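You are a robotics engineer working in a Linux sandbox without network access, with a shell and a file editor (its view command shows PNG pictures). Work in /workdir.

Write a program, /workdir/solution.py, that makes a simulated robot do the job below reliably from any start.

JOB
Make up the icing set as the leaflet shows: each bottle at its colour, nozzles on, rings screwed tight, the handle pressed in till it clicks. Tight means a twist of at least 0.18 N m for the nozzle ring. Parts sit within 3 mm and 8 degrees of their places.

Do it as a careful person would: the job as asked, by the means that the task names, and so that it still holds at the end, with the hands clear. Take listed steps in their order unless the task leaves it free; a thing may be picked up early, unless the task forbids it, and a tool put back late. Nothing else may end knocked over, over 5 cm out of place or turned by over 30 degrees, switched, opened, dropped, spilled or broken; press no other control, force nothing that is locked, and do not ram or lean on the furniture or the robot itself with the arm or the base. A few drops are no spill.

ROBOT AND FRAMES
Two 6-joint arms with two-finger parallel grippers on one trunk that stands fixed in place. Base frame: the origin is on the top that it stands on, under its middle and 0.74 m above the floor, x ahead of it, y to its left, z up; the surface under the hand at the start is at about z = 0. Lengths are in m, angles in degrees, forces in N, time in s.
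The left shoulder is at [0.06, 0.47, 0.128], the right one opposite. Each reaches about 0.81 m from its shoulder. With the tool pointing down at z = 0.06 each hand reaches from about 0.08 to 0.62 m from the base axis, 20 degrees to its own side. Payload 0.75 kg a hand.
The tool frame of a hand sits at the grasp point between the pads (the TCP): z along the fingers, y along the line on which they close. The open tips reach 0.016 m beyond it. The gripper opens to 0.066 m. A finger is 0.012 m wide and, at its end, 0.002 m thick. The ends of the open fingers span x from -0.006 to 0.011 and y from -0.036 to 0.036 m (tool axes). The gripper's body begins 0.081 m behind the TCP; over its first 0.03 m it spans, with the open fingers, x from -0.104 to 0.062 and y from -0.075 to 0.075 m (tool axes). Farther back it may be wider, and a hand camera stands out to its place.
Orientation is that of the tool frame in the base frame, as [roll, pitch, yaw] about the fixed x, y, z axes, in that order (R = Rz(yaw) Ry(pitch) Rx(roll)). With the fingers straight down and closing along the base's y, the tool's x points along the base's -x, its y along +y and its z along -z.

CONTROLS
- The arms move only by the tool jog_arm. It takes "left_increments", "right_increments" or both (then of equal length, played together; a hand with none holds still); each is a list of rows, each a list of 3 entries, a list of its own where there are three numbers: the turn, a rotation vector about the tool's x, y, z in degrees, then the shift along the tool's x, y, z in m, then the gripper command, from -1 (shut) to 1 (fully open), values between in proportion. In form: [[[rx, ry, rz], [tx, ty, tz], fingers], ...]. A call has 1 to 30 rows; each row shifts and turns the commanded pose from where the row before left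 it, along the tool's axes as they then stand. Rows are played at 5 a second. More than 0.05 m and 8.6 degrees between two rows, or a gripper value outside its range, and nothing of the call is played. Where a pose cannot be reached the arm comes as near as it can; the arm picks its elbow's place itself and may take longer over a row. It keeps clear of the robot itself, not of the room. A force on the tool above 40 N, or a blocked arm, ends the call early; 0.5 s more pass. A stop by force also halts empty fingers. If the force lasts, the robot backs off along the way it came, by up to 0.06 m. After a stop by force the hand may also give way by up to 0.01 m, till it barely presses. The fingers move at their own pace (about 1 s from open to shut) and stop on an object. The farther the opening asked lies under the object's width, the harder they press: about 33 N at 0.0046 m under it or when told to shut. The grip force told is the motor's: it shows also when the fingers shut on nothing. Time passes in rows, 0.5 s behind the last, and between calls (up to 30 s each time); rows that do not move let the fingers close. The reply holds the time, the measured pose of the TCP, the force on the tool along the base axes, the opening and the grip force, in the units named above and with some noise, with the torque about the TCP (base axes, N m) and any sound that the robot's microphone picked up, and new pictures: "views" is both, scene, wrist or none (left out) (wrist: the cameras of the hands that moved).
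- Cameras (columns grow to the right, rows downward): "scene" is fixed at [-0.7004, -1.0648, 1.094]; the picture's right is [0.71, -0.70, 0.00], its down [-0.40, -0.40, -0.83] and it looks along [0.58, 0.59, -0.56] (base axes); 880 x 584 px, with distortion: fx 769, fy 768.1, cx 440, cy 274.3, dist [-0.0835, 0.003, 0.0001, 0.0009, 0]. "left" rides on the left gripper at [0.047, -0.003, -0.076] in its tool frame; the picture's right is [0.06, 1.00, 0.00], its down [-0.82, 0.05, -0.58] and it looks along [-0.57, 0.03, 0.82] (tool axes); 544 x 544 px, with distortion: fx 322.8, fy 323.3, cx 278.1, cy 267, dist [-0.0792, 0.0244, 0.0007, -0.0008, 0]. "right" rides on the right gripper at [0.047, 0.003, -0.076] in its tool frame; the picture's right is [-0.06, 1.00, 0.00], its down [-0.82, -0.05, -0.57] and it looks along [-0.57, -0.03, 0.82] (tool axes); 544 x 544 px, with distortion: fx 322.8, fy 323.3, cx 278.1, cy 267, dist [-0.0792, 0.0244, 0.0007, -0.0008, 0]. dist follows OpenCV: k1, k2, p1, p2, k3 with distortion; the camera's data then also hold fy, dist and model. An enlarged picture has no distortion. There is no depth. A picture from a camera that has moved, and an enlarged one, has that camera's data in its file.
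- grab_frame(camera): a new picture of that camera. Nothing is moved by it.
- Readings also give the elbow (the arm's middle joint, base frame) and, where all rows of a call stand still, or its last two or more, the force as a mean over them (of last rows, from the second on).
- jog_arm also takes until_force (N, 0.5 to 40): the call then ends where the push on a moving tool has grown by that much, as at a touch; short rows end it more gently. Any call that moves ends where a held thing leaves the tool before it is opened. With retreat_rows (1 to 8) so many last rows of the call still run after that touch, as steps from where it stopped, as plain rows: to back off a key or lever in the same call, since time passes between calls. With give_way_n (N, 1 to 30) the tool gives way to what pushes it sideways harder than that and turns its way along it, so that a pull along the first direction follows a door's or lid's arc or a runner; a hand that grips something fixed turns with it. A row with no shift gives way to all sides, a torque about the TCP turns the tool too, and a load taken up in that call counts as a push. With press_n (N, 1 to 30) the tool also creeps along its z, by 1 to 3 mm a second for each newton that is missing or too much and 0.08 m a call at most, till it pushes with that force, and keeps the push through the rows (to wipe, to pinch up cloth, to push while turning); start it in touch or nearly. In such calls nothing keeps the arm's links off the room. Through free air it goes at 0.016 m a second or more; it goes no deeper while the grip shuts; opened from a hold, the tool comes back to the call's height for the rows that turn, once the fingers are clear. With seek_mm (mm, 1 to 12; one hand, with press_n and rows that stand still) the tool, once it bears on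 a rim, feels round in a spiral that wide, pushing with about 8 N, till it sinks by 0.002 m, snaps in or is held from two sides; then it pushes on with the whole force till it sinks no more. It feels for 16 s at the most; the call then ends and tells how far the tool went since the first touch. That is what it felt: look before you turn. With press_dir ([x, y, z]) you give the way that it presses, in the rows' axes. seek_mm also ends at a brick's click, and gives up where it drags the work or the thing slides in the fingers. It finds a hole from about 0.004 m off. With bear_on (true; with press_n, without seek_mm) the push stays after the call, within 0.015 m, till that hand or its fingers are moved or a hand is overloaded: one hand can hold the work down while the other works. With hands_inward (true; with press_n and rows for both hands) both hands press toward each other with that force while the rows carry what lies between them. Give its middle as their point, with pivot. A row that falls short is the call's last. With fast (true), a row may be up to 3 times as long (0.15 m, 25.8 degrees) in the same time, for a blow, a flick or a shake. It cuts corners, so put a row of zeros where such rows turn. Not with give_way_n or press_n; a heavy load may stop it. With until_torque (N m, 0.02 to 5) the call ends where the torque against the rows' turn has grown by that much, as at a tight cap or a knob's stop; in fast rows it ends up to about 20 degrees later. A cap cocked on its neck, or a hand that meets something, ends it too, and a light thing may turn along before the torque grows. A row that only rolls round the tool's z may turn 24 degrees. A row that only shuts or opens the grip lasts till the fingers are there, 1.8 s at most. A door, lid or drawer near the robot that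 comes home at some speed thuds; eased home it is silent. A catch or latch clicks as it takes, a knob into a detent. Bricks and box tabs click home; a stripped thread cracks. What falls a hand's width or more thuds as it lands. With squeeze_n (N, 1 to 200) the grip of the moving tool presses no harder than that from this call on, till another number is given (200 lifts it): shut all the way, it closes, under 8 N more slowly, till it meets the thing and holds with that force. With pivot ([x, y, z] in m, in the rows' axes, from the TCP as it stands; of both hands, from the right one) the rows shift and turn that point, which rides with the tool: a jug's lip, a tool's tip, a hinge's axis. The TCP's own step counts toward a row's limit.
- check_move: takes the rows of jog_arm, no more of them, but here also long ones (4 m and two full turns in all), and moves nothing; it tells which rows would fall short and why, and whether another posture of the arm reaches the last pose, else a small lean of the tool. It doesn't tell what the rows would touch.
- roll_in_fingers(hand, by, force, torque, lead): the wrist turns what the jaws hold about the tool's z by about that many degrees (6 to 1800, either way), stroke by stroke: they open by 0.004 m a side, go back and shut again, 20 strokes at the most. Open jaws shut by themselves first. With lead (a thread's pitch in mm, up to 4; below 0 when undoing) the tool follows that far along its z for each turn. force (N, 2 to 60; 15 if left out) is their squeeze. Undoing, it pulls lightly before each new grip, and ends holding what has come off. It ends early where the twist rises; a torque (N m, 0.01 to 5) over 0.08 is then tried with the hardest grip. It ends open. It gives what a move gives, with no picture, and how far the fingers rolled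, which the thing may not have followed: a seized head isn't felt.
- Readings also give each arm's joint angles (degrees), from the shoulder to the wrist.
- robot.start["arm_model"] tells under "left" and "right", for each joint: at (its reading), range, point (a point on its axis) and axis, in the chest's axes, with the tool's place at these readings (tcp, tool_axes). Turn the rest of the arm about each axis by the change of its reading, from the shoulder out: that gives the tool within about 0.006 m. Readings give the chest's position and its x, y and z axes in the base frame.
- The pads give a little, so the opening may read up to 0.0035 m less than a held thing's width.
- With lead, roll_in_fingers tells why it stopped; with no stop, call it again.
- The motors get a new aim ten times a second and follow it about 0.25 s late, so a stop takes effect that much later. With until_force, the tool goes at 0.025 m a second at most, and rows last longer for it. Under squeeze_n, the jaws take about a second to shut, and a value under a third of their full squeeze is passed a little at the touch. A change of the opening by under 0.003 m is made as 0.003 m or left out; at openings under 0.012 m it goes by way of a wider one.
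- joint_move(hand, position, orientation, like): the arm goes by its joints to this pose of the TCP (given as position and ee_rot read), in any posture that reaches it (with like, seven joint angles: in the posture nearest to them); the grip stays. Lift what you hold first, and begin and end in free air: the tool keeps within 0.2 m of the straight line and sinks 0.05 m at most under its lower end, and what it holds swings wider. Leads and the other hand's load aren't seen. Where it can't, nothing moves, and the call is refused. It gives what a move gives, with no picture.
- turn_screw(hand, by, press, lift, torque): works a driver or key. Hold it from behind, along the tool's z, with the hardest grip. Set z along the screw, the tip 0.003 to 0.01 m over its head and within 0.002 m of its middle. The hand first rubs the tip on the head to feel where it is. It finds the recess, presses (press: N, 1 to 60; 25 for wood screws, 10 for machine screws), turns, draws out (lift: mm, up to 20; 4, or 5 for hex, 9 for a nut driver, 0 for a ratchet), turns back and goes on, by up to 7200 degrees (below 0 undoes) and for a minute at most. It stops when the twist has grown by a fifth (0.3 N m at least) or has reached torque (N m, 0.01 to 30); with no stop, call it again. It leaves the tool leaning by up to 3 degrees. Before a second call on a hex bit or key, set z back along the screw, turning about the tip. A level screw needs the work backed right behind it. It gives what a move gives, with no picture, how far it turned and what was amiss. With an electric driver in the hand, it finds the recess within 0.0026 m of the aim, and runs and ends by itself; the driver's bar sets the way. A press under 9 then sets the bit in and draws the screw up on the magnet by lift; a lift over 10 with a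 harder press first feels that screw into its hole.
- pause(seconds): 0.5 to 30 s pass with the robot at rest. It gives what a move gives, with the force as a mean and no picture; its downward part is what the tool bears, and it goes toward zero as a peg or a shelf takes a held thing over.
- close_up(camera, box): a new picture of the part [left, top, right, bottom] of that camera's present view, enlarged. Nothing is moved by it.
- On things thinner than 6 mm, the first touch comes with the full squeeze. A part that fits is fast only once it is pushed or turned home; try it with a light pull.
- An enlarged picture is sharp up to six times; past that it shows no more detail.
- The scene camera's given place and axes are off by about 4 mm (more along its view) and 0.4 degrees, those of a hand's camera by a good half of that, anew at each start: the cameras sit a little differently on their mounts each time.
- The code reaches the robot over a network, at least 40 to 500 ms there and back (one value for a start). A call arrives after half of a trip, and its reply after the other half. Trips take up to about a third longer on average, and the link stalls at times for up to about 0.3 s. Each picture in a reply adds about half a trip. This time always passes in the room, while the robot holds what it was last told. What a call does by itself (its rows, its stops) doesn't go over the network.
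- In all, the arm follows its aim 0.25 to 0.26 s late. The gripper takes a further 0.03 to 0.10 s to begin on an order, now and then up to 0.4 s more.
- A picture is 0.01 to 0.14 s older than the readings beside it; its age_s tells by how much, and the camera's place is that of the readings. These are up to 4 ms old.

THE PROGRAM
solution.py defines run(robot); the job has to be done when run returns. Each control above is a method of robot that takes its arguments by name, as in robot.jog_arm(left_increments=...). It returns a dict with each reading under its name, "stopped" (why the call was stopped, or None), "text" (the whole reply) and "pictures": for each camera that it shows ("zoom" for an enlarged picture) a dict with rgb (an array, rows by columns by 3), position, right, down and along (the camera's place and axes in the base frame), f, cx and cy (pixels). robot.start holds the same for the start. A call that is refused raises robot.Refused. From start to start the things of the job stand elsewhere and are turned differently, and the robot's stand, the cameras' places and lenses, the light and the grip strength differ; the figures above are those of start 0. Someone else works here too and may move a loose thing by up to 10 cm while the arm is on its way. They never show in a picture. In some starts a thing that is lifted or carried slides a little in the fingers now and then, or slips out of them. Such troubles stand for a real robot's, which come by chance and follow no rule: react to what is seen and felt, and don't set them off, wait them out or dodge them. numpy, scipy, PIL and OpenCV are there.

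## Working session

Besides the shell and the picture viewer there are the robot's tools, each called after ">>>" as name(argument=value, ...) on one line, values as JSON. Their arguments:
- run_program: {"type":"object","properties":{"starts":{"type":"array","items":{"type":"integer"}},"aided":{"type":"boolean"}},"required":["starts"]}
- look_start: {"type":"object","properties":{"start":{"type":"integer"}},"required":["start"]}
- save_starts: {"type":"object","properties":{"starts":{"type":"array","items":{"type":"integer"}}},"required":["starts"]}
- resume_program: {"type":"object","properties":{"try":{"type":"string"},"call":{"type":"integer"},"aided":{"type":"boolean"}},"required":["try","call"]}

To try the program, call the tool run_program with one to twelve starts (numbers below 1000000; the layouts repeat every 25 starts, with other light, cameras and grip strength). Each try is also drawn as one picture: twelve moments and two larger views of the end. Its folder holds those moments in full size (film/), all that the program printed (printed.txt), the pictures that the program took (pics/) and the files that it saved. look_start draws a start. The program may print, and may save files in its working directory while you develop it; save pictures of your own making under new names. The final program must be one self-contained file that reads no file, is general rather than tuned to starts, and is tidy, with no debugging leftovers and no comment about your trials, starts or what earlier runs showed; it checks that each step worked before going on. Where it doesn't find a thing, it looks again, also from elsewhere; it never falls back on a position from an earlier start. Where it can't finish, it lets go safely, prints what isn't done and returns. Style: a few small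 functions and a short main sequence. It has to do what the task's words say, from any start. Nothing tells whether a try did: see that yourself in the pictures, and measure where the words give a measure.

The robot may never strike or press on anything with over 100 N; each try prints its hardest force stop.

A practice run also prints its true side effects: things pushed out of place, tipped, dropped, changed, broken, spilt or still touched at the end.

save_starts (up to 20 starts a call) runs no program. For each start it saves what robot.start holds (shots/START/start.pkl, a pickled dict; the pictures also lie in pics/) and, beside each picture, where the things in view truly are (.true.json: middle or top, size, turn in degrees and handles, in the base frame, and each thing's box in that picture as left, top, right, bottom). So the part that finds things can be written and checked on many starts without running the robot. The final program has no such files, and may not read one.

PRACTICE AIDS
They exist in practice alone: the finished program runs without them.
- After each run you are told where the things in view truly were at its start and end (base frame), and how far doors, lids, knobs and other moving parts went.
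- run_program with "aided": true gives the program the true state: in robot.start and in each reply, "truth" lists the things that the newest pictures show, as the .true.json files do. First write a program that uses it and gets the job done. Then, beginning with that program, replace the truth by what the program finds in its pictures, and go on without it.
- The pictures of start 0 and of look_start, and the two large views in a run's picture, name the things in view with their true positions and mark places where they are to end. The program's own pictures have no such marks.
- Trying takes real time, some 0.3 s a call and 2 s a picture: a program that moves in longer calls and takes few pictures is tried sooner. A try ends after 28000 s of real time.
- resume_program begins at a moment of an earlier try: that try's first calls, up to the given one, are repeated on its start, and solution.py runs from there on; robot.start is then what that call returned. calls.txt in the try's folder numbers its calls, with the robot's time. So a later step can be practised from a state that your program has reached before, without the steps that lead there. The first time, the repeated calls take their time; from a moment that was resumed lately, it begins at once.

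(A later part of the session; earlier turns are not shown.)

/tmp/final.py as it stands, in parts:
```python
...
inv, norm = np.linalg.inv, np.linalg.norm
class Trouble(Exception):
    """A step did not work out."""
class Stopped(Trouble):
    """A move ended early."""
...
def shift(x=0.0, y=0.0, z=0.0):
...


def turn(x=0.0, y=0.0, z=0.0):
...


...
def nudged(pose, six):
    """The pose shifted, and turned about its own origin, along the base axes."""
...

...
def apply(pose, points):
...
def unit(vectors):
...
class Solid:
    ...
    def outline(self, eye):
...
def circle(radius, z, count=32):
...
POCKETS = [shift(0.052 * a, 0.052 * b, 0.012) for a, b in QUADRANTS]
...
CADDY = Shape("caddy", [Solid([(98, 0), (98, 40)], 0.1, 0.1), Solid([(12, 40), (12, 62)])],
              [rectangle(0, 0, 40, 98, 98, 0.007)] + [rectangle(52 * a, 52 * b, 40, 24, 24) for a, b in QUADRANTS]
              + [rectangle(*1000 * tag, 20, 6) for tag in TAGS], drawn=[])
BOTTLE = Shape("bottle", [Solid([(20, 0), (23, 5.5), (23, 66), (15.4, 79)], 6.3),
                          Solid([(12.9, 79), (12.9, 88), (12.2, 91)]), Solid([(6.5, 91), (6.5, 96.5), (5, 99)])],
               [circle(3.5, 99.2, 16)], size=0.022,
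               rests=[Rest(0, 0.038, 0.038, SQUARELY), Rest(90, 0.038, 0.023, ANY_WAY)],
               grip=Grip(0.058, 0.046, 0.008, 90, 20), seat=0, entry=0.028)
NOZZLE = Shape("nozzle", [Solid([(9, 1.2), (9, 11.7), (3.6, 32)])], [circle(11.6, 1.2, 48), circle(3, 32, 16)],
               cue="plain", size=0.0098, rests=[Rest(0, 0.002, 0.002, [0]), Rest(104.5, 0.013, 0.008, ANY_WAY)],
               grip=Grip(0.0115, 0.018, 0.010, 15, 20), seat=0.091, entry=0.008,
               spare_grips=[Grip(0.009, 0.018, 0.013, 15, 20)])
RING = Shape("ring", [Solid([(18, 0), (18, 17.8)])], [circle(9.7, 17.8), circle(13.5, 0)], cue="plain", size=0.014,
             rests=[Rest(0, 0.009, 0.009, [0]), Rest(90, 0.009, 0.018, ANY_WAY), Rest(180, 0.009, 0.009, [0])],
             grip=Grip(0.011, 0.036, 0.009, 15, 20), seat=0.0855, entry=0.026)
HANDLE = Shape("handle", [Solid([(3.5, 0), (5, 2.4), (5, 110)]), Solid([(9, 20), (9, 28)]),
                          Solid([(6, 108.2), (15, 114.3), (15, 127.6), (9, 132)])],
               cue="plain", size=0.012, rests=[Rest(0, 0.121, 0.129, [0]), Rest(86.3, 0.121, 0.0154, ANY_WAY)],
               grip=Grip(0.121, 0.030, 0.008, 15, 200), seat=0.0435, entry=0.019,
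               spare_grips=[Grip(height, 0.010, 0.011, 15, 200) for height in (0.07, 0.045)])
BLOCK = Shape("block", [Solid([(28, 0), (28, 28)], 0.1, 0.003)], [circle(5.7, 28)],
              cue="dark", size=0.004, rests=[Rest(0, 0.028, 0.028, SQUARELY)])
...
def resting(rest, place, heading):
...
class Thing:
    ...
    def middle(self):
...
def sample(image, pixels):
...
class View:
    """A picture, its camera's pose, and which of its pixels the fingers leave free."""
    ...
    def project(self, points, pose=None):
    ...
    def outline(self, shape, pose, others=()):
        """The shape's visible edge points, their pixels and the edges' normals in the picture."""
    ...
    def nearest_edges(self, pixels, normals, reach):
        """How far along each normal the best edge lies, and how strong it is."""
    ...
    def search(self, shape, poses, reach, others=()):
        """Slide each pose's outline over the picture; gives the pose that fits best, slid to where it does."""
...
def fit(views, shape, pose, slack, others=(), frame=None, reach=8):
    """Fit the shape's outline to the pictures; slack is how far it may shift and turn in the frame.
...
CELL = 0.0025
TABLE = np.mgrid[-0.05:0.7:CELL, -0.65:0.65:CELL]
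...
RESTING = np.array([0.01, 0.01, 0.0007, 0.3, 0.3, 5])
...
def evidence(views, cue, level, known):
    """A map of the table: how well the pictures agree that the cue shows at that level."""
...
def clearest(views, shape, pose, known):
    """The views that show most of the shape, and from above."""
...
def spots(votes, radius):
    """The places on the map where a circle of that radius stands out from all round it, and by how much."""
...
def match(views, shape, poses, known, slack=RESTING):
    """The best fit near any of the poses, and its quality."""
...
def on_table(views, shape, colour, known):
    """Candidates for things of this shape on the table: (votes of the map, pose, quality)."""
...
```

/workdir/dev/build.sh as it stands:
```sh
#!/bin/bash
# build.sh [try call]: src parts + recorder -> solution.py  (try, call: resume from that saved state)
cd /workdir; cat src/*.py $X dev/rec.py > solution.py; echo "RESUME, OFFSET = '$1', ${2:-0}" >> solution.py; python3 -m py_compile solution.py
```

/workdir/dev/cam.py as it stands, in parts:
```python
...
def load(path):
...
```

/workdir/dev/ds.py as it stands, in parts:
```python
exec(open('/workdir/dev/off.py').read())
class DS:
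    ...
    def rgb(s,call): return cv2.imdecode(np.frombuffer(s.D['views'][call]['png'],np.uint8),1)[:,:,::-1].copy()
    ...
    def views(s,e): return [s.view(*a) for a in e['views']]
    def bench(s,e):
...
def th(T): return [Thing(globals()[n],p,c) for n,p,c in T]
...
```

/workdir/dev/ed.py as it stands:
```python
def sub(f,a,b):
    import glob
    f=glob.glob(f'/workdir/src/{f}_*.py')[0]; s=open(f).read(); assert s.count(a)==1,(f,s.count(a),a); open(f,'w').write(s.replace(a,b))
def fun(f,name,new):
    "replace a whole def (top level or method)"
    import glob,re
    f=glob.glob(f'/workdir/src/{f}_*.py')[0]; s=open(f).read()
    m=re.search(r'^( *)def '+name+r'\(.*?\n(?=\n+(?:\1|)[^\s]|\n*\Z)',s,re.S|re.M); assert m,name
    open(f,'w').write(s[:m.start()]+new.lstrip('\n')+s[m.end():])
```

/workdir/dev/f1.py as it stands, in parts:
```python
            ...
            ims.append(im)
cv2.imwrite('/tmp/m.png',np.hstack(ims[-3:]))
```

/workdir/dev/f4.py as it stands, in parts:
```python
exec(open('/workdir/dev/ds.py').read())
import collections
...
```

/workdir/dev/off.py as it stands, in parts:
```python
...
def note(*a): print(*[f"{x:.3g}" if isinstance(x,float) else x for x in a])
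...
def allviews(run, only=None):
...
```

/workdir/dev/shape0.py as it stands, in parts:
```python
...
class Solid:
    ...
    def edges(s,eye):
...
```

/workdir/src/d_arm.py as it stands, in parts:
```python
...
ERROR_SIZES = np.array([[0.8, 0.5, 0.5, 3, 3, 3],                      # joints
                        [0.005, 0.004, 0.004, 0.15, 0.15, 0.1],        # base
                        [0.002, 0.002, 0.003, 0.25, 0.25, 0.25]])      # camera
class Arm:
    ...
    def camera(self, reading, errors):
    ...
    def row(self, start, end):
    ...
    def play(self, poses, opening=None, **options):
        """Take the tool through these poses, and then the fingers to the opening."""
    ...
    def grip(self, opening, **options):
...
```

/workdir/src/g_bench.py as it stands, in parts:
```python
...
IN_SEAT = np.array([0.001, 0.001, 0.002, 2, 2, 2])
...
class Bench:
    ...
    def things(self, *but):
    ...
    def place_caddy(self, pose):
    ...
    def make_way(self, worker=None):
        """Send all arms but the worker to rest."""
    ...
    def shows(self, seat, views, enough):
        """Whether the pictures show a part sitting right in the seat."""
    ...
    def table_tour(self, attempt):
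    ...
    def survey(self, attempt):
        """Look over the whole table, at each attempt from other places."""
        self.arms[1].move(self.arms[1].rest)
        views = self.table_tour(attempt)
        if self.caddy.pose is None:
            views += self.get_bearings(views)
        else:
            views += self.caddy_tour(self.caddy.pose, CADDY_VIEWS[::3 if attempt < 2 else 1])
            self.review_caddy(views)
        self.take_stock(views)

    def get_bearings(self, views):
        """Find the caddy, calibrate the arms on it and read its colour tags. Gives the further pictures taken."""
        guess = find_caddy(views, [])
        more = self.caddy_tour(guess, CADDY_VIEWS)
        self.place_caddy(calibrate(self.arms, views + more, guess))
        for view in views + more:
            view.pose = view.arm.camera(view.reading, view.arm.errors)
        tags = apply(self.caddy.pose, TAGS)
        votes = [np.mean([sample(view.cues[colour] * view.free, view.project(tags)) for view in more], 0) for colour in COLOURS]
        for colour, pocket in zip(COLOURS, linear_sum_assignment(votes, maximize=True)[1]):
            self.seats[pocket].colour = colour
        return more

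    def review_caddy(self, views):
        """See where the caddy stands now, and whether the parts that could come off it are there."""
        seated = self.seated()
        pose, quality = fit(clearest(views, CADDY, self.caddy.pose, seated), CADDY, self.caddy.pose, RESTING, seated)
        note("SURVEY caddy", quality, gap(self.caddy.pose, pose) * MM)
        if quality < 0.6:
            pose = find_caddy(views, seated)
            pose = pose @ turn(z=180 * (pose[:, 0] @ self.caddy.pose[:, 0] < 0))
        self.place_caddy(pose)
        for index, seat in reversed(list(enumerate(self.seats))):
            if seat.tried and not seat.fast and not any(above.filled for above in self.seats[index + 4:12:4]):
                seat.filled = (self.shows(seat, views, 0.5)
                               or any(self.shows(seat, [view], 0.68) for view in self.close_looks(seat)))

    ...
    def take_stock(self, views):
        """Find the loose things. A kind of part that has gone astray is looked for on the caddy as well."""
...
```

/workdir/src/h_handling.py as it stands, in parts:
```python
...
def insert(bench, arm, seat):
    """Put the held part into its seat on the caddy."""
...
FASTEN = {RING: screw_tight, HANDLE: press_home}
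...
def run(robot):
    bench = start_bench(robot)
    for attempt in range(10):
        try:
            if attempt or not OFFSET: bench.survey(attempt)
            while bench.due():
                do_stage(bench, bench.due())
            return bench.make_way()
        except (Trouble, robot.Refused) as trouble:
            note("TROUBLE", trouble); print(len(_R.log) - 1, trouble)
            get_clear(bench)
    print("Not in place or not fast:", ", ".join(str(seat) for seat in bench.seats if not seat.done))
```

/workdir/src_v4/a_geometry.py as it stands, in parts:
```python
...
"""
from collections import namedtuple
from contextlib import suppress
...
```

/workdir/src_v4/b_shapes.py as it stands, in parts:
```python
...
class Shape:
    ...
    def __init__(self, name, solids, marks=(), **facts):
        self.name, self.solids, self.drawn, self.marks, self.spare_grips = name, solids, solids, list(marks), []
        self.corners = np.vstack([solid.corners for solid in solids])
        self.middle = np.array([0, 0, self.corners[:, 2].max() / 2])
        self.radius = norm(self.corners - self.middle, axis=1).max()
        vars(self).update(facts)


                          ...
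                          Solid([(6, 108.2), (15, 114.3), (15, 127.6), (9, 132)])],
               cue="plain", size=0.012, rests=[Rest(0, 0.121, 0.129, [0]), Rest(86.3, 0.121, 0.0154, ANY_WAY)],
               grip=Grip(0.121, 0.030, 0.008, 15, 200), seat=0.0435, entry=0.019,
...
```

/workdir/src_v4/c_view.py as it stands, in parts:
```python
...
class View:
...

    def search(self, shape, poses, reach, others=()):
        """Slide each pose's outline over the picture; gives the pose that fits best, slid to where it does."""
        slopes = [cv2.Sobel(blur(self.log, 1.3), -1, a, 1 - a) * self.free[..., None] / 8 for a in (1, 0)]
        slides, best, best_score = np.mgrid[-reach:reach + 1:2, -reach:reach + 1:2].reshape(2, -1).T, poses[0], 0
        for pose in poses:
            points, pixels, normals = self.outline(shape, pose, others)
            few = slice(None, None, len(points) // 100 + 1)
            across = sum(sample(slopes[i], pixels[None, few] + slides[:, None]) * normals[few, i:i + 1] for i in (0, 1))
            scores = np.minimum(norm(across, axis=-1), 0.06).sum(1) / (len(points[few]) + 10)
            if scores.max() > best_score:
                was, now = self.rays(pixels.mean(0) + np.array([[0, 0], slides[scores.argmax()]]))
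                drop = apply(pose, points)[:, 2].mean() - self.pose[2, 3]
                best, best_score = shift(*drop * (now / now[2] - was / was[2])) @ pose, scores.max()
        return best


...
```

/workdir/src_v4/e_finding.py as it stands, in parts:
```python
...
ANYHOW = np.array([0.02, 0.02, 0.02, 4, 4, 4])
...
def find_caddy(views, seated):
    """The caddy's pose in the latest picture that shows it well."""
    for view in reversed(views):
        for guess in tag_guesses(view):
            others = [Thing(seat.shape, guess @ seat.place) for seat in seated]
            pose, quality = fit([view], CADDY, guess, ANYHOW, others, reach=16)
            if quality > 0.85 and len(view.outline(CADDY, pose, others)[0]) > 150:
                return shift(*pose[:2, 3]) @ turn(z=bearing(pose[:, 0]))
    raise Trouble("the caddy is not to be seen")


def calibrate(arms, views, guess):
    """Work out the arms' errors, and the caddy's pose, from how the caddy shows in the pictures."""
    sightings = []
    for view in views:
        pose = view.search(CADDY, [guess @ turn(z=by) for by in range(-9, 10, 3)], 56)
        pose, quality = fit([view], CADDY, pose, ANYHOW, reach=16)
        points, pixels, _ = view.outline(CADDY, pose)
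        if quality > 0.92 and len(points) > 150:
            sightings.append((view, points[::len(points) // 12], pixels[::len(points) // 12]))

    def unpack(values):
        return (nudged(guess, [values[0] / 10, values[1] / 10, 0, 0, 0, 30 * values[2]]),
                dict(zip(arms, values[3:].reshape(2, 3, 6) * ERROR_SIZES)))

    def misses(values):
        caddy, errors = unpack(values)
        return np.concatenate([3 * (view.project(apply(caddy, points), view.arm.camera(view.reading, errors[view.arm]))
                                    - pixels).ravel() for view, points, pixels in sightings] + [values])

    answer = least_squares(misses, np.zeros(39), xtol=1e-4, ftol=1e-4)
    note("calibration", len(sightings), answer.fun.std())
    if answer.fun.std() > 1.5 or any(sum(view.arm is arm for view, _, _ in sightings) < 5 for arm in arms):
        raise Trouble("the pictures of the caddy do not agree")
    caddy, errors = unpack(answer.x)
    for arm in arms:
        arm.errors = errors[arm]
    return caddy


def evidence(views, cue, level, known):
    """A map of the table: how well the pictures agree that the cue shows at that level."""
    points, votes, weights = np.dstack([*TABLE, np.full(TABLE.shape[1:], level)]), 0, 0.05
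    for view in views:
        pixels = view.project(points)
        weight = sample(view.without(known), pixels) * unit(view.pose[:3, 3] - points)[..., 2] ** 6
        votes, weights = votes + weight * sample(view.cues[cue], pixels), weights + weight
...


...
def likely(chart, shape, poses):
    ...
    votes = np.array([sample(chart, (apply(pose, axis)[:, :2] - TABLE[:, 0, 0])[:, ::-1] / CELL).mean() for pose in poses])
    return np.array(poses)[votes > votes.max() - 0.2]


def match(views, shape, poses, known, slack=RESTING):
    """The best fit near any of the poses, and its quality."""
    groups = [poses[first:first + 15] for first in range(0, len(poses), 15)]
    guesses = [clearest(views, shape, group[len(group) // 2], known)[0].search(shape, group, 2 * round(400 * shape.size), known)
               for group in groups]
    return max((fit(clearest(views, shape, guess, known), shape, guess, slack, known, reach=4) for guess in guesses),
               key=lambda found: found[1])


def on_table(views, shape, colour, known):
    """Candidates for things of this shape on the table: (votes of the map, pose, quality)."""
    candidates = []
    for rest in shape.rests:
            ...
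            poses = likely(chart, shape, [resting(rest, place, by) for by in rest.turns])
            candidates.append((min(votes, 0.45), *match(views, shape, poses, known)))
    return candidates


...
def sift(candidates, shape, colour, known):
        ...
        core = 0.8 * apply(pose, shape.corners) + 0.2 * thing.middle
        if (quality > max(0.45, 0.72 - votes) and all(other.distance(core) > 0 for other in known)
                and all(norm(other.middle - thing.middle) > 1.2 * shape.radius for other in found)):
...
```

```bash
cd /workdir && cat > /tmp/p.py <<'EOF'
import sys; sys.path.insert(0,'/workdir/dev')
from ed import *
s=open('/workdir/src/e_finding.py').read()
a,b=s.index('def calibrate'),s.index('def evidence')
open('/workdir/src/e_finding.py','w').write(s[:a]+'''def sight_caddy(views, guess):
    """Each picture that shows the caddy well, with a dozen points of the caddy and their pixels."""
    for view in views:
        pose = view.search(CADDY, [guess @ turn(z=by) for by in range(-9, 10, 3)], 56)
        pose, quality = fit([view], CADDY, pose, ANYHOW, reach=16)
        points, pixels, _ = view.outline(CADDY, pose)
        if quality > 0.8 and len(points) > 150:
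            dozen = np.arange(12) * len(points) // 12
            yield view, points[dozen], pixels[dozen]


def calibrate(arms, views, guess):
    """The caddy's pose and the arms' errors that best explain the pictures, leaving out any that disagree."""
    sightings = list(sight_caddy(views, guess))

    def unpack(values):
        return (nudged(guess, [values[0] / 10, values[1] / 10, 0, 0, 0, 30 * values[2]]),
                dict(zip(arms, values[3:].reshape(2, 3, 6) * ERROR_SIZES)))

    def misses(values):
        caddy, errors = unpack(values)
        return np.array([view.project(apply(caddy, points), view.arm.camera(view.reading, errors[view.arm])) - pixels
                         for view, points, pixels in sightings])

    while all(sum(view.arm is arm for view, _, _ in sightings) >= 5 for arm in arms):
        best = least_squares(lambda values: np.append(3 * misses(values), values), np.zeros(39), xtol=1e-4, ftol=1e-4).x
        worst = norm(misses(best), axis=-1).max(1)
        note("calibration", len(sightings), worst.max())
        if worst.max() < 1.2:
            return unpack(best)
        del sightings[worst.argmax()]
    raise Trouble("the pictures of the caddy do not agree")


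'''+s[b:])
sub('g','''        self.place_caddy(calibrate(self.arms, views + more, guess))
''','''        pose, errors = calibrate(self.arms, views + more, guess)
        self.place_caddy(pose)
        for arm in self.arms:
            arm.errors = errors[arm]
''')
sub('g','self.shows(seat, views, 0.5)','self.shows(seat, views, 0.6)')
sub('e','if quality > 0.85 and len(view','if quality > 0.8 and len(view')
EOF
python3 /tmp/p.py; grep seat runs/032_start405/notes.txt | grep ring; cat > dev/f5.py <<'EOF'
exec(open('/workdir/dev/ds.py').read())
src=open('/workdir/src/e_finding.py').read(); src=src[src.index('def sight_caddy'):src.index('def calibrate')]
for run in sys.argv[1:]:
    R,arms,V=allviews(run,range(0,62)); g=find_caddy(V[:12],[]); out=run[-3:]; ref=DS(run[-3:]).D['stocks'][0]; P=dict(ref['views'])
    for thr in ('0.8','0.4'):
        exec(src.replace('0.8',thr)); N=[]; note=lambda*a:N.append('%d:%.1f'%a[1:])
        try:
            c,E=calibrate(list(arms.values()),V,g)
            d=max([norm(apply(inv(v.arm.camera(v.reading,E[v.arm]))@c,[0,0,.1])-apply(inv(P[v.call])@ref['caddy'],[0,0,.1])) for v in V if v.call in P]+[0])
            out+=' | '+' '.join(N)+' d%.1f'%(d*1000)
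        except Trouble: out+=' | FAIL '+' '.join(N)
    print(out)
EOF
export OMP_NUM_THREADS=1 OPENBLAS_NUM_THREADS=1; (cd runs; ls -d 031_* 032_*) | xargs -P2 -n10 python3 dev/f5.py
```

```text
[505]   seat ring 0.446 [ 0.4  0.2  0.4 -0.6 -2.1  0.1] 24
[509]   seat ring 0.422 [ 0.4  0.2  0.   0.5  0.5 -0.1] 1
[513]   seat ring 0.522 [ 0.2 -0.1  0.5 -0.1 -1.1 -0.1] 1
400 | 15:0.7 d0.0 | 15:0.7 d0.0
403 | 16:0.7 d0.1 | 16:0.7 d0.1
405 | 16:1.6 15:0.3 d2.4 | 16:1.6 15:0.3 d2.4
409 | 16:0.6 d3.1 | 16:0.6 d3.1
410 | 16:3.8 15:0.7 d0.1 | 16:3.8 15:0.7 d0.1
411 | 15:0.4 d0.1 | 15:0.4 d0.1
414 | 17:0.6 d0.1 | 17:0.6 d0.1
415 | 16:0.4 d0.1 | 16:0.4 d0.1
417 | 16:0.4 d0.2 | 17:9.7 16:0.4 d0.2
424 | 16:0.5 d0.2 | 16:0.5 d0.2
301 | 18:0.7 d0.2 | 18:0.7 d0.2
302 | 15:0.8 d0.2 | 15:0.8 d0.2
306 | 15:0.6 d0.1 | 15:0.6 d0.1
307 | 16:1.1 d0.1 | 16:1.1 d0.1
308 | 15:0.4 d0.1 | 15:0.4 d0.1
316 | 15:0.7 d0.2 | 16:8.6 15:0.7 d0.2
318 | 15:0.9 d0.1 | 15:0.9 d0.1
319 | 15:0.8 d0.3 | 17:14.3 16:4.0 15:0.8 d0.3
320 | 16:0.4 d0.1 | 16:0.4 d0.1
321 | 15:0.4 d0.1 | 16:8.9 15:0.4 d0.1
```

```bash
cd /workdir && cat > dev/f6.py <<'EOF'
exec(open('/workdir/dev/ds.py').read())
ims=[]
for run,call,shape,xy in (('400',785,NOZZLE,(.398,.156)),('320',392,NOZZLE,(.100,.325)),('405',513,HANDLE,(.284,.303))):
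    d=DS(run); e=[e for e in d.D['stocks'] if e['call']==call][0]; V=d.views(e); b=d.bench(e)
    b.loose=[t for t in th(e['out']) if t.shape is not shape and not(shape is HANDLE and t.shape is BLOCK)]; known=b.things()
    for rest in shape.rests:
        ch=evidence(V,shape.cue,rest.level,known); sp=spots(ch,shape.size/CELL)
        print(run,rest.tilt,[(round(float(s[0]),2),int(1000*norm(np.subtract(s[1:],xy)))) for s in sp])
    for v,p,q in on_table(V,shape,None,known):
        if norm(p[:2,3]-xy)<.06: print('  cand %.2f %.2f'%(v,q),p[:3,3]*1000,p[2,2].round(1))
    p=resting(shape.rests[0],xy,0); print('  upright',match(V,shape,[p],known)[1].round(2)); row=[]
    for v in clearest(V,shape,p,known):
        c=v.project(apply(p,shape.middle)); w=40 if shape is NOZZLE else 120
        row.append(cv2.resize(cv2.getRectSubPix(d.rgb(v.call)[:,:,::-1].copy(),(2*w,2*w),tuple(c.tolist())),(200,200),interpolation=cv2.INTER_CUBIC)); print('    ',v.call,unit(v.pose[:3,3]-p[:3,3]),end='')
    print(); ims.append(np.hstack(row))
cv2.imwrite('/tmp/m.png',np.vstack(ims))
EOF
python3 dev/f6.py
```

```text
400 0 [(0.4, 1), (0.36, 110)]
400 104.5 [(0.35, 1), (0.28, 110)]
  cand 0.40 0.55 [399.1 156.5  -0.2] 1.0
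  cand 0.35 0.66 [417.2 158.   10.6] -0.3
  upright 0.57
     729 [-0.1  0.   1. ]     731 [-0.4 -0.   0.9]     761 [-0.2 -0.5  0.9]
320 0 [(0.59, 0), (0.18, 193), (0.18, 832), (0.16, 702), (0.15, 125)]
320 104.5 [(0.58, 2), (0.18, 201), (0.17, 125), (0.16, 829)]
  cand 0.45 0.68 [100.1 325.3  -0. ] 1.0
  cand 0.45 0.68 [ 90.2 329.2  12. ] -0.3
  upright 0.68
     360 [0.1 0.  1. ]     372 [-0.  -0.8  0.6]     374 [ 0.1 -0.9  0.5]
405 0 []
405 86.3 []
  upright 0.84
     457 [-0.1  0.2  1. ]     451 [-0.1 -0.4  0.9]     481 [ 0.2 -0.7  0.7]
```

View /tmp/m.png

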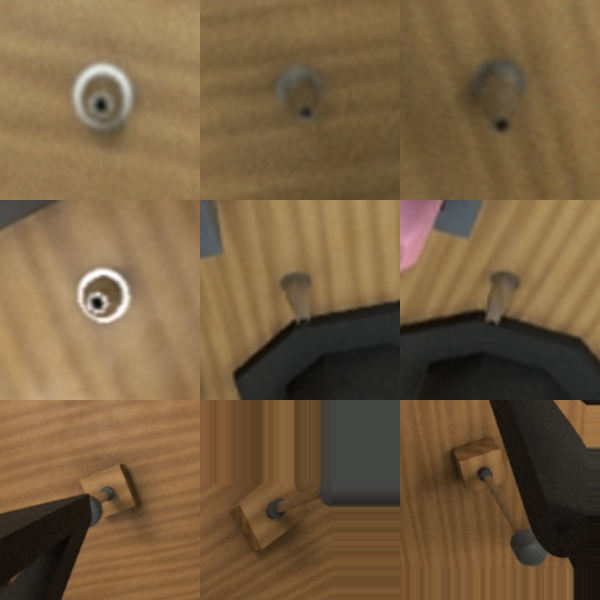

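```bash
cd /workdir && cat > dev/f7.py <<'EOF'
exec(open('/workdir/dev/ds.py').read())
ne0=View.nearest_edges; K=None
def ne(s,px,nr,reach):
    o,p=ne0(s,px,nr,reach)
    if K is None: return o,p
    at=px+nr*o[:,None]; t=nr[:,::-1]*[1,-1]
    return o,p*(norm(sample(s.log,at+t)-sample(s.log,at-t),axis=-1)<2*K*p)
View.nearest_edges=ne
if __name__=='__main__':
  out=[]
  for run in sys.argv[2:]:
    d=DS(run)
    for e in d.D['stocks']:
        N=[t for t in th(e['out']) if t.shape is NOZZLE]
        if not N: continue
        V=d.views(e); b=d.bench(e); b.loose=[t for t in th(e['out']) if t.shape is not NOZZLE]; known=b.things(); rows=[[] for _ in N]; ghosts=[]
        for K in (None,.6,.4,.28):
            C=on_table(V,NOZZLE,None,known)
            for r,t in zip(rows,N):
                r+=[max([q for v,p,q in C if norm(p[:2,3]-t.middle[:2])<.03 and (p[2,2]>.9)==up]+[0]) for up in (True,False)]
                r+=[max([q for v,p,q in C if all(norm(p[:2,3]-t.middle[:2])>.03 for t in N)]+[0])]
        out+=rows
  pickle.dump(out,open(sys.argv[1],'wb'))
EOF
export OMP_NUM_THREADS=1 OPENBLAS_NUM_THREADS=1; python3 dev/f7.py /tmp/a.pkl 301 302 306 307 308 316 318 319 320 321 & python3 dev/f7.py /tmp/b.pkl 400 403 405 409 410 411 414 415 417 424; wait
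python3 - <<'EOF'
import pickle,numpy as np
np.set_printoptions(precision=2,suppress=True,linewidth=200)
A=np.array(pickle.load(open('/tmp/a.pkl','rb'))+pickle.load(open('/tmp/b.pkl','rb'))); print(len(A))
for i in range(4):
    u,l,g=A[:,3*i:3*i+3].T; print('up',np.sort(u)[:3],np.median(u).round(2),'lying',np.median(l).round(2),np.sort(l)[-2:],'margin',np.sort(u-l)[:7],'ghost',np.unique(g)[-3:])
EOF
```

```text
89
up [0.55 0.55 0.56] 0.7 lying 0.55 [0.68 0.68] margin [-0.11 -0.05 -0.05 -0.02 -0.   -0.    0.01] ghost [0.64 0.68 0.72]
up [0.47 0.47 0.49] 0.65 lying 0.38 [0.52 0.54] margin [-0.03 -0.02  0.01  0.07  0.08  0.09  0.12] ghost [0.47 0.5  0.58]
up [0.35 0.39 0.41] 0.6 lying 0.3 [0.43 0.43] margin [-0.06  0.04  0.05  0.1   0.11  0.12  0.14] ghost [0.39 0.41 0.46]
up [0.29 0.32 0.32] 0.55 lying 0.23 [0.35 0.37] margin [-0.02  0.06  0.08  0.11  0.13  0.13  0.14] ghost [0.33 0.34 0.35]
```

```bash
cd /workdir && cat > dev/f8.py <<'EOF'
exec(open('/workdir/dev/ds.py').read())
import collections
def quals(V,shape,pose,others):
    rows=[]
    for v in V:
        _,px,nr=v.outline(shape,pose,others); o,p=v.nearest_edges(px,nr,2); at=px+nr*o[:,None]; t=nr[:,::-1]*[1,-1]
        rows.append(np.c_[o,p,norm(sample(v.log,at+t)-sample(v.log,at-t),axis=-1)/2])
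    o,p,a=np.vstack(rows).T
    return [((abs(o)<1)&(p>.025)&(a<K*p)).sum()/max(len(o),40) for K in (99,.7,.5)]
Q=collections.defaultdict(list)
def absent(tag,V,shape,pose,others):
    V=clearest(V,shape,pose,others); p,q=fit(V,shape,pose,IN_SEAT,others,reach=4); Q['~'+tag,shape.name].append(quals(V,shape,p,others))
for run in sys.argv[2:]:
    d=DS(run); best={}
    for e in d.D['fits']:
        k=(e['by'],e['call'],e['shape'],e['views'][0][0],tuple(e['pose'][:2,3]) if e['by']=='shows' else 0)
        if e['by']!='find_leaflet' and(k not in best or e['out'][1]>best[k]['out'][1]): best[k]=e
    for e in best.values():
        V=d.views(e); sh=globals()[e['shape']]; O=th(e['others']); p=e['out'][0]
        if sh is CADDY and len(V[0].outline(sh,p,O)[0])<=(30 if e['by']=='check_caddy' else 150): continue
        if e['by'] in('calibrate','find_caddy') and e['out'][1]<.8: continue
        tag=e['by'][:7]+('T' if e['by']=='measure' and e['slack'][0]>.005 else '')
        Q['~moved' if e['by']=='measure' and e['out'][1]<.53 else tag,sh.name].append(quals(V,sh,p,O))
        if tag in('measure','shows') and sh in(BOTTLE,NOZZLE):
            nx=NOZZLE if sh is BOTTLE else RING; absent(tag,V,nx,e['pose']@shift(z=nx.seat-sh.seat),O+[Thing(sh,e['pose'])])
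        if tag=='shows' and sh is NOZZLE: absent(tag,V,HANDLE,O[0].pose@shift(z=HANDLE.seat),O)
    e=d.D['stocks'][0]
    for P in POCKETS: absent('shows',d.views(e),BOTTLE,e['caddy']@P,[Thing(CADDY,e['caddy'])])
pickle.dump(dict(Q),open(sys.argv[1],'wb'))
EOF
export OMP_NUM_THREADS=1 OPENBLAS_NUM_THREADS=1; python3 dev/f8.py /tmp/a.pkl 301 302 306 307 308 316 318 319 320 321 & python3 dev/f8.py /tmp/b.pkl 400 403 405 409 410 411 414 415 417 424; wait
python3 - <<'EOF'
import pickle,numpy as np
a,b=pickle.load(open('/tmp/a.pkl','rb')),pickle.load(open('/tmp/b.pkl','rb'))
for k in sorted(set(a)|set(b)):
    v=np.array(a.get(k,[])+b.get(k,[]))*100; P=(50,97,100) if k[0][0]=='~' else (0,3,50)
    print(*k,len(v),*[np.percentile(v[:,i],P).round().astype(int) for i in range(3)])
EOF
```

```text
calibra caddy 421 [81 88 99] [79 87 99] [76 85 99]
check_c caddy 250 [73 79 94] [71 78 93] [70 77 92]
find_ca caddy 27 [ 95  95 100] [94 95 99] [92 92 99]
look_in bottle 330 [61 68 83] [56 63 80] [54 60 78]
look_in handle 88 [71 77 91] [69 73 88] [67 70 87]
look_in nozzle 320 [48 56 68] [34 39 51] [27 32 44]
look_in ring 324 [76 84 94] [74 80 92] [71 77 90]
measure bottle 80 [74 79 88] [73 77 88] [71 74 86]
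measure handle 60 [69 74 84] [66 69 80] [62 64 77]
measure nozzle 80 [58 66 77] [52 58 70] [45 52 62]
measure ring 583 [79 84 92] [75 81 90] [71 79 88]
measureT bottle 80 [69 77 87] [68 76 87] [65 74 86]
measureT handle 22 [77 77 90] [73 74 87] [70 70 83]
measureT nozzle 81 [56 65 78] [47 60 69] [46 54 63]
measureT ring 81 [78 85 95] [76 85 94] [76 85 94]
review_ caddy 49 [88 88 95] [86 87 93] [84 85 92]
shows bottle 89 [71 73 83] [68 72 81] [65 69 80]
shows nozzle 99 [65 67 76] [59 62 72] [54 56 67]
shows ring 3 [43 43 46] [36 36 37] [27 28 31]
~measure nozzle 80 [38 54 61] [30 44 47] [26 37 41]
~measure ring 80 [42 56 60] [37 49 54] [33 44 51]
~moved nozzle 3 [24 42 44] [24 35 36] [17 27 28]
~moved ring 1 [34 34 34] [24 24 24] [20 20 20]
~shows bottle 80 [32 43 51] [22 34 40] [18 30 35]
~shows handle 99 [33 43 46] [22 29 30] [17 25 25]
~shows nozzle 89 [40 50 56] [33 43 56] [29 38 50]
~shows ring 99 [43 50 56] [33 41 47] [28 35 41]
```

```bash
cd /workdir && cat dev/x_9.py; echo ----; cat dev/x_10.py; ls runs | cut -c1-3 | uniq -c | tail -8
```

```text
def run(robot):
    """drop nozzles and rings from carry height, then survey"""
    bench = start_bench(robot); rng = np.random.default_rng(int(robot.start["left_position"][0] * 1e4))
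    bench.survey(0)
    while bench.open_seats(BOTTLE): seat_next(bench, BOTTLE)
    seats = [s for _, s in bench.open_seats(NOZZLE)]
    for i, shape in enumerate([RING, NOZZLE] * 4):
        with suppress(Trouble):
            goal = bench.caddy.pose @ seats[i // 2]
            plan = max((plan_move(bench.arms, part, shape.grip, goal, bench.things(part)) for part in bench.parts(shape)), key=lambda plan: plan.merit)
            take(bench, plan); arm = plan.arm; real = arm.play; got = []
            arm.play = got.extend; carry(bench, arm, goal, shape.entry + 0.03); del arm.play
            n = max(int(len(got) * (0.3, 0.6, 0.8, 0.95)[i // 2] + rng.uniform(-1, 1)), 1)
            rows = arm.aims(got); rows = list(map(arm.row, rows, rows[1:]))
            arm.play(got[:n]); note("DROPAT", shape.name, arm.pose[:3, 3] * 1000, apply(inv(bench.caddy.pose), arm.pose[:3, 3]) * 1000)
            let_go(arm); arm.look()
    bench.make_way(); save_state(bench, "")
    bench.survey(1); save_state(bench, "")
----


def run(robot):
    bench = start_bench(robot)
    try: bench.survey(0)
    except Trouble as t: print(t)
    save_state(bench, "")
    print([l for l in _NOTES if 'calib' in l])
      1 025
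      4 026
     10 027
      6 028
     10 029
      6 030
     10 031
     10 032
```

```bash
cd /workdir && cat > /tmp/p.py <<'EOF'
import sys; sys.path.insert(0,'/workdir/dev')
from ed import *
sub('c','''    def search(self, shape, poses, reach, others=()):''','''    def follows(self, shape, pose, others):
        """For each point of the shape's outline, whether an edge of the picture lies there and runs the same way."""
        _, pixels, normals = self.outline(shape, pose, others)
        offsets, strength = self.nearest_edges(pixels, normals, 2)
        edge, along = pixels + normals * offsets[:, None], normals[:, ::-1] * [1, -1]
        slant = norm(sample(self.log, edge + along) - sample(self.log, edge - along), axis=-1) / 2
        return (abs(offsets) < 1) & (strength > 0.025) & (slant < 0.6 * strength)

    def search(self, shape, poses, reach, others=()):''')
fun('e','match','''
def match(views, shape, poses, known, slack=RESTING):
    """The best fit near any of the poses, and the share of its outline that follows edges."""
    fits = []
    for group in (poses[first:first + 15] for first in range(0, len(poses), 15)):
        pose = clearest(views, shape, group[len(group) // 2], known)[0].search(shape, group, 2 * round(400 * shape.size), known)
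        clear = clearest(views, shape, pose, known)
        pose, _ = fit(clear, shape, pose, slack, known, reach=4)
        hits = np.concatenate([view.follows(shape, pose, known) for view in clear])
        fits.append((pose, hits.sum() / max(len(hits), 40)))
    return max(fits, key=lambda found: found[1])
''')
sub('e','max(0.45, 0.72 - votes)','max(0.36, 0.63 - votes)')
sub('g','''        self.take_stock(views)

''','''        self.take_stock(views)
        if Counter(str(seat) for seat in self.seats if not seat.filled) - Counter(map(str, self.loose)):
            self.make_way()
            self.take_stock(views + self.table_tour(attempt + 1))

''')
sub('a','from collections import namedtuple','from collections import Counter, namedtuple')
sub('h','for attempt in range(10):','for attempt in range(14):')
EOF
python3 /tmp/p.py; cat > dev/f9.py <<'EOF'
exec(open('/workdir/dev/ds.py').read())
# re-run take_stock on recorded surveys; per kind: lowest accepted score, best surplus/rival
import collections
s0=sift
def sift(C,shape,colour,known):
    F=s0(C,shape,colour,known); n=sum((s.shape,s.colour)==(shape,colour) and not s.filled for s in b.seats) or 1
    for t in F[:n]:
        q,v=map(float,t.score.split('+')); LOW[shape.name].append((q,v,tag))
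        riv=[q2+v2 for v2,p,q2 in C if norm(apply(p,shape.middle)-t.middle)<shape.radius and abs(abs(p[2,2])-abs(t.pose[2,2]))>.3]
        if riv: MAR[shape.name].append((round(float(q+v-max(riv)),2),tag))
    for t in F[n:]: SUR[shape.name].append((t.score,tag))
    return F
LOW,MAR,SUR=(collections.defaultdict(list) for _ in 'abc')
for run in sys.argv[1:]:
    d=DS(run)
    for e in d.D['stocks']:
        tag=f"{run}/{e['call']}"; b=d.bench(e); b.take_stock(d.views(e)); old=th(e['out'])
        same=lambda a,c:str(a)==str(c) and norm(a.middle-c.middle)<.004 and abs(abs(a.pose[2,2])-abs(c.pose[2,2]))<.2
        for A,B,w in((old,b.loose,'-'),(b.loose,old,'+')):
            for t in A:
                if not any(same(t,u) for u in B): print(tag,w,t,(t.middle*1000).round(),t.pose[2,2].round(1),getattr(t,'score',''))
        for t in b.loose:
            if t.shape is RING and t.pose[2,2]<.9: print(tag,'ring tilt',t.pose[2,2].round(1))
for k in LOW: print(k,'low',sorted(LOW[k])[:3],'margin',sorted(MAR[k])[:3],'surplus',sorted(SUR[k])[-2:])
EOF
export OMP_NUM_THREADS=1 OPENBLAS_NUM_THREADS=1; python3 dev/f9.py 301 302 306 307 308 316 318 319 320 321 >/tmp/o1 2>&1 & python3 dev/f9.py 400 403 405 409 410 411 414 415 417 424 >/tmp/o2 2>&1; wait; cat /tmp/o1 /tmp/o2
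```

```text
320/392 - nozzle [106. 329.   8.] -0.3 
320/392 + nozzle [100. 325.  16.] 1.0 0.62+0.45
bottle low [(0.69, 0.45, '318/61'), (0.71, 0.45, '306/61'), (0.71, 0.45, '319/61')] margin [(0.34, '318/61'), (0.35, '321/61'), (0.38, '301/61')] surplus []
ring low [(0.71, 0.45, '302/61'), (0.73, 0.45, '302/61'), (0.75, 0.45, '302/61')] margin [(0.42, '302/61'), (0.45, '302/61'), (0.47, '302/61')] surplus []
handle low [(0.43, 0.33, '316/61'), (0.43, 0.34, '306/313'), (0.44, 0.32, '306/61')] margin [] surplus [('0.38+0.32', '308/61')]
block low [(0.79, 0.45, '319/61'), (0.83, 0.45, '320/629'), (0.84, 0.45, '306/61')] margin [] surplus []
nozzle low [(0.51, 0.45, '319/61'), (0.52, 0.45, '319/61'), (0.56, 0.42, '306/61')] margin [(0.08, '320/392'), (0.12, '306/313'), (0.19, '307/61')] surplus []
400/785 - nozzle [402. 158.   7.] -0.3 
400/785 + nozzle [399. 157.  16.] 1.0 0.48+0.40
bottle low [(0.65, 0.45, '400/488'), (0.66, 0.45, '409/61'), (0.7, 0.45, '409/61')] margin [(0.29, '409/61'), (0.31, '400/488'), (0.32, '405/61')] surplus []
ring low [(0.72, 0.45, '410/61'), (0.73, 0.45, '410/61'), (0.76, 0.45, '410/61')] margin [(0.48, '403/61'), (0.48, '410/61'), (0.48, '410/61')] surplus [('0.43+0.22', '405/513'), ('0.43+0.22', '405/513')]
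handle low [(0.44, 0.27, '400/864'), (0.46, 0.25, '400/785'), (0.47, 0.25, '400/488')] margin [(0.74, '405/61')] surplus []
block low [(0.54, 0.28, '405/513'), (0.67, 0.45, '400/785'), (0.68, 0.45, '400/864')] margin [] surplus []
nozzle low [(0.46, 0.4, '400/864'), (0.48, 0.4, '400/785'), (0.49, 0.38, '400/488')] margin [(0.01, '400/864'), (0.02, '400/785'), (0.1, '400/488')] surplus []
```

```bash
cd /workdir && grep -h "find handle" runs/03[12]_*/notes.txt | cut -d' ' -f4- | tr '\n' ';'; cat > dev/f10.py <<'EOF'
exec(open('/workdir/dev/ds.py').read())
ims=[]
for run,call,k in (('316',61,0),('400',488,0),('308',61,1)):
    d=DS(run); e=[e for e in d.D['stocks'] if e['call']==call][0]; V=d.views(e); b=d.bench(e)
    b.loose=[t for t in th(e['out']) if t.shape not in(HANDLE,BLOCK,NOZZLE)]; known=b.things()
    C=on_table(V,HANDLE,None,known); print('\n',run,[('%.2f+%.2f'%(q,v),(p[:2,3]*1000).round().tolist()) for v,p,q in C])
    t=sift(C,HANDLE,None,known)[k]; row=[]
    for v in clearest(V,HANDLE,t.pose,known):
        c=v.project(t.middle); im=cv2.resize(cv2.getRectSubPix(d.rgb(v.call)[:,:,::-1].copy(),(150,150),tuple(c.tolist())),(300,300),interpolation=cv2.INTER_CUBIC)
        for p,h in zip(v.outline(HANDLE,t.pose,known)[1],v.follows(HANDLE,t.pose,known)): cv2.circle(im,tuple(np.int32(((p-c)*2+149.5).round()).tolist()),1,(0,255,0) if h else (0,0,255),-1)
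        row.append(im)
    ims.append(np.hstack(row))
cv2.imwrite('/tmp/m.png',np.vstack(ims))
EOF
python3 dev/f10.py
```

```text
0.56+0.35;0.93+0.45;0.56+0.32;0.54+0.34;0.72+0.35;0.77+0.38;0.78+0.38;0.57+0.33;0.95+0.45;0.57+0.30;0.73+0.32;0.73+0.37;0.71+0.35;0.85+0.41;0.60+0.25;0.61+0.25;0.62+0.27 0.47+0.28;0.81+0.45;0.79+0.45;0.83+0.45;0.81+0.45;0.62+0.31;0.77+0.36;0.82+0.45;0.62+0.30;0.68+0.35;0.76+0.33;0.85+0.26;
 316 [('0.19+0.21', [365.0, 347.0]), ('0.09+0.17', [-56.0, 230.0]), ('0.28+0.35', [169.0, 179.0]), ('0.43+0.33', [348.0, 281.0]), ('0.34+0.30', [179.0, 291.0]), ('0.30+0.25', [64.0, 6.0]), ('0.31+0.18', [175.0, 402.0]), ('0.25+0.17', [271.0, 311.0]), ('0.16+0.15', [-152.0, 306.0])]

 400 [('0.47+0.25', [190.0, 265.0]), ('0.31+0.25', [359.0, 16.0]), ('0.27+0.24', [33.0, -23.0]), ('0.27+0.23', [-8.0, 49.0]), ('0.31+0.22', [279.0, 333.0])]

 308 [('0.15+0.19', [325.0, 196.0]), ('0.12+0.18', [-7.0, -10.0]), ('0.19+0.17', [361.0, 266.0]), ('0.64+0.38', [356.0, 429.0]), ('0.38+0.32', [137.0, 297.0]), ('0.30+0.24', [163.0, 106.0]), ('0.27+0.23', [171.0, 59.0]), ('0.39+0.20', [-49.0, 17.0])]
```

View /tmp/m.png

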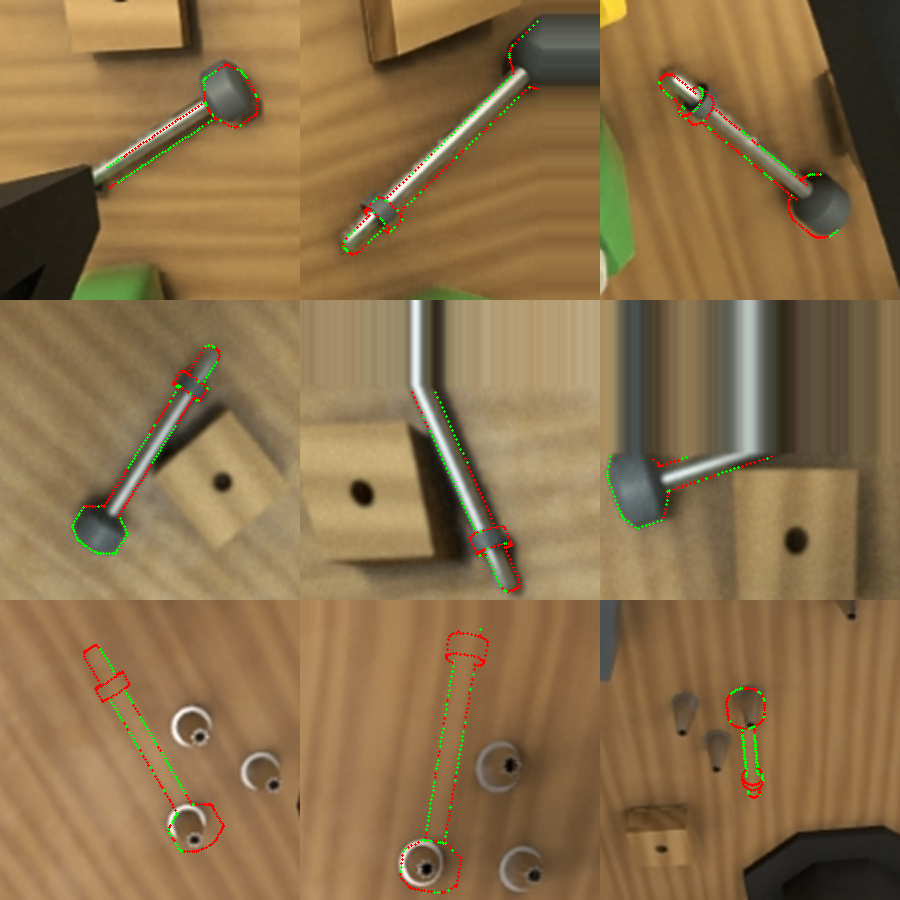

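```bash
cd /workdir && python3 - <<'EOF'
import sys; sys.path.insert(0,'/workdir/dev')
from ed import *
sub('e','for group in (poses[first:first + 15] for first in range(0, len(poses), 15)):','for group in np.array_split(poses, min(len(poses), 4)):')
EOF
cat > dev/f11.py <<'EOF'
exec(open('/workdir/dev/ds.py').read())
T,Gh=[],[]
for run in sys.argv[1:]:
  d=DS(run)
  for e in d.D['stocks']:
    H=[t for t in th(e['out']) if t.shape is HANDLE]
    if not H: continue
    V=d.views(e); b=d.bench(e)
    b.loose=[t for t in th(e['out']) if t.shape not in(HANDLE,BLOCK,NOZZLE)]; known=b.things()
    ch=[evidence(V,'plain',r.level,known) for r in HANDLE.rests]; axis = np.outer(np.linspace(0.2, 1.8, 9), HANDLE.middle)
    for v,p,q in on_table(V,HANDLE,None,known):
        a=sample(ch[int(p[2,2]<.5)], (apply(p, axis)[:, :2] - TABLE[:, 0, 0])[:, ::-1] / CELL).mean()
        (T if norm(apply(p,HANDLE.middle)-H[0].middle)<.008 and p[:3,2]@H[0].pose[:3,2]>.9 else Gh).append([int(100*x) for x in(q,v,a)])
print('true',sorted(T)); print('ghost',sorted([g for g in Gh if g[0]>30],key=sum)[-8:])
EOF
export OMP_NUM_THREADS=1 OPENBLAS_NUM_THREADS=1; python3 dev/f11.py 301 302 306 307 308 316 318 319 320 321 >/tmp/o1 2>&1 & python3 dev/f11.py 400 403 405 409 410 411 414 415 417 424 >/tmp/o2 2>&1; wait; cat /tmp/o1 /tmp/o2
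```

```text
true [[43, 31, 62], [43, 34, 64], [46, 29, 80], [46, 34, 86], [53, 32, 86], [55, 31, 88], [57, 34, 87], [58, 36, 88], [60, 35, 89], [63, 37, 88], [64, 38, 88], [74, 41, 59], [86, 45, 89], [87, 45, 92]]
ghost [[32, 28, 5], [31, 29, 7], [33, 29, 5], [31, 26, 10], [31, 26, 10], [35, 31, 7], [38, 31, 8], [38, 42, 14]]
true [[43, 26, 85], [45, 25, 85], [46, 25, 84], [48, 30, 72], [51, 29, 90], [55, 35, 85], [64, 36, 86], [68, 32, 84], [70, 45, 91], [71, 26, 83], [74, 45, 90], [74, 45, 92], [75, 45, 90], [77, 45, 92]]
ghost [[33, 23, 7], [33, 26, 4], [44, 19, 2], [32, 15, 20], [32, 26, 12], [34, 29, 12], [31, 31, 15], [33, 43, 12]]
```

```bash
cd /workdir && python3 - <<'EOF'
import sys; sys.path.insert(0,'/workdir/dev')
from ed import *
sub('b','''        self.name, self.solids, self.drawn, self.marks, self.spare_grips = name, solids, solids, list(marks), []
''','''        self.name, self.solids, self.marks = name, solids, list(marks)
        self.drawn, self.spare_grips, self.least_cue = solids, [], 0
''')
sub('b','''cue="plain", size=0.012, rests=''','''cue="plain", least_cue=0.33, size=0.012, rests=''')
sub('e','[votes > votes.max() - 0.2]','[votes >= max(votes.max() - 0.2, shape.least_cue)]')
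sub('e','''            candidates.append((min(votes, 0.45), *match(views, shape, poses, known)))''','''            if len(poses):
                candidates.append((min(votes, 0.45), *match(views, shape, poses, known)))''')
EOF
cat > dev/x_12.py <<'EOF'


# fault injection: let go of some parts on the way; rings are not screwed
_travel, _count, _plan = travel, Counter(), {}
FASTEN[RING] = lambda bench, ring: None
def travel(arm, target, things):
    if not _plan:
        rng = _plan['rng'] = np.random.default_rng(int(arm.robot.start["pictures"]["left"]["f"] * 1e3))
        _plan.update(nozzle=rng.choice(5, 2, replace=False), ring=rng.choice(4, 1), bottle=rng.choice(8, 1), handle=rng.choice(2, 1))
    if arm.part:
        name = arm.part.shape.name; _count[name] += 1
        if _count[name] - 1 in _plan[name]:
            got = []; arm.play = got.extend; _travel(arm, target, things); del arm.play
            arm.play(got[:max(int(len(got) * _plan['rng'].uniform(0, .85)), 1)], 0.06)
            note("DROPAT", name, apply(inv(things[0].pose), arm.pose[:3, 3]) * 1000)
            arm.grip(0)
            raise Stopped("let go of the " + name)
    return _travel(arm, target, things)
EOF
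X=dev/x_12.py dev/build.sh
export OMP_NUM_THREADS=1 OPENBLAS_NUM_THREADS=1; python3 dev/f9.py 306 308 316 320 >/tmp/o1 2>&1 & python3 dev/f9.py 400 403 409 >/tmp/o2 2>&1; wait; cat /tmp/o1 /tmp/o2 | cut -c1-200
```

```text
316/61 - handle [317. 338.  11.] 0.1 
316/61 + handle [312. 335.  11.] 0.1 0.53+0.33
320/392 - nozzle [106. 329.   8.] -0.3 
320/392 + nozzle [100. 325.  16.] 1.0 0.62+0.45
bottle low [(0.72, 0.45, '306/61'), (0.79, 0.45, '320/60'), (0.81, 0.45, '320/60')] margin [(0.34, '316/61'), (0.42, '320/60'), (0.45, '306/61')] surplus []
ring low [(0.84, 0.45, '306/61'), (0.85, 0.45, '306/313'), (0.86, 0.45, '306/313')] margin [(0.52, '306/61'), (0.56, '306/313'), (0.58, '306/313')] surplus []
handle low [(0.43, 0.34, '306/313'), (0.44, 0.32, '306/61'), (0.53, 0.33, '316/61')] margin [] surplus []
block low [(0.84, 0.45, '306/61'), (0.86, 0.45, '306/313'), (0.86, 0.45, '316/61')] margin [] surplus []
nozzle low [(0.56, 0.42, '306/61'), (0.59, 0.45, '306/313'), (0.6, 0.41, '306/313')] margin [(0.08, '320/392'), (0.12, '306/313'), (0.23, '306/313')] surplus []
400/785 - nozzle [402. 158.   7.] -0.3 
400/785 + nozzle [399. 157.  16.] 1.0 0.48+0.40
bottle low [(0.65, 0.45, '400/488'), (0.66, 0.45, '409/61'), (0.71, 0.45, '409/61')] margin [(0.29, '409/61'), (0.31, '400/488'), (0.36, '400/488')] surplus []
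ring low [(0.79, 0.45, '409/61'), (0.82, 0.45, '400/864'), (0.83, 0.45, '400/488')] margin [(0.48, '403/61'), (0.54, '409/61'), (0.56, '400/864')] surplus []
handle low [(0.44, 0.27, '400/864'), (0.46, 0.25, '400/785'), (0.47, 0.25, '400/488')] margin [] surplus []
block low [(0.66, 0.45, '400/785'), (0.68, 0.45, '400/864'), (0.72, 0.45, '400/488')] margin [] surplus []
nozzle low [(0.46, 0.4, '400/864'), (0.48, 0.4, '400/785'), (0.49, 0.38, '400/488')] margin [(0.01, '400/864'), (0.02, '400/785'), (0.1, '400/488')] surplus []
```

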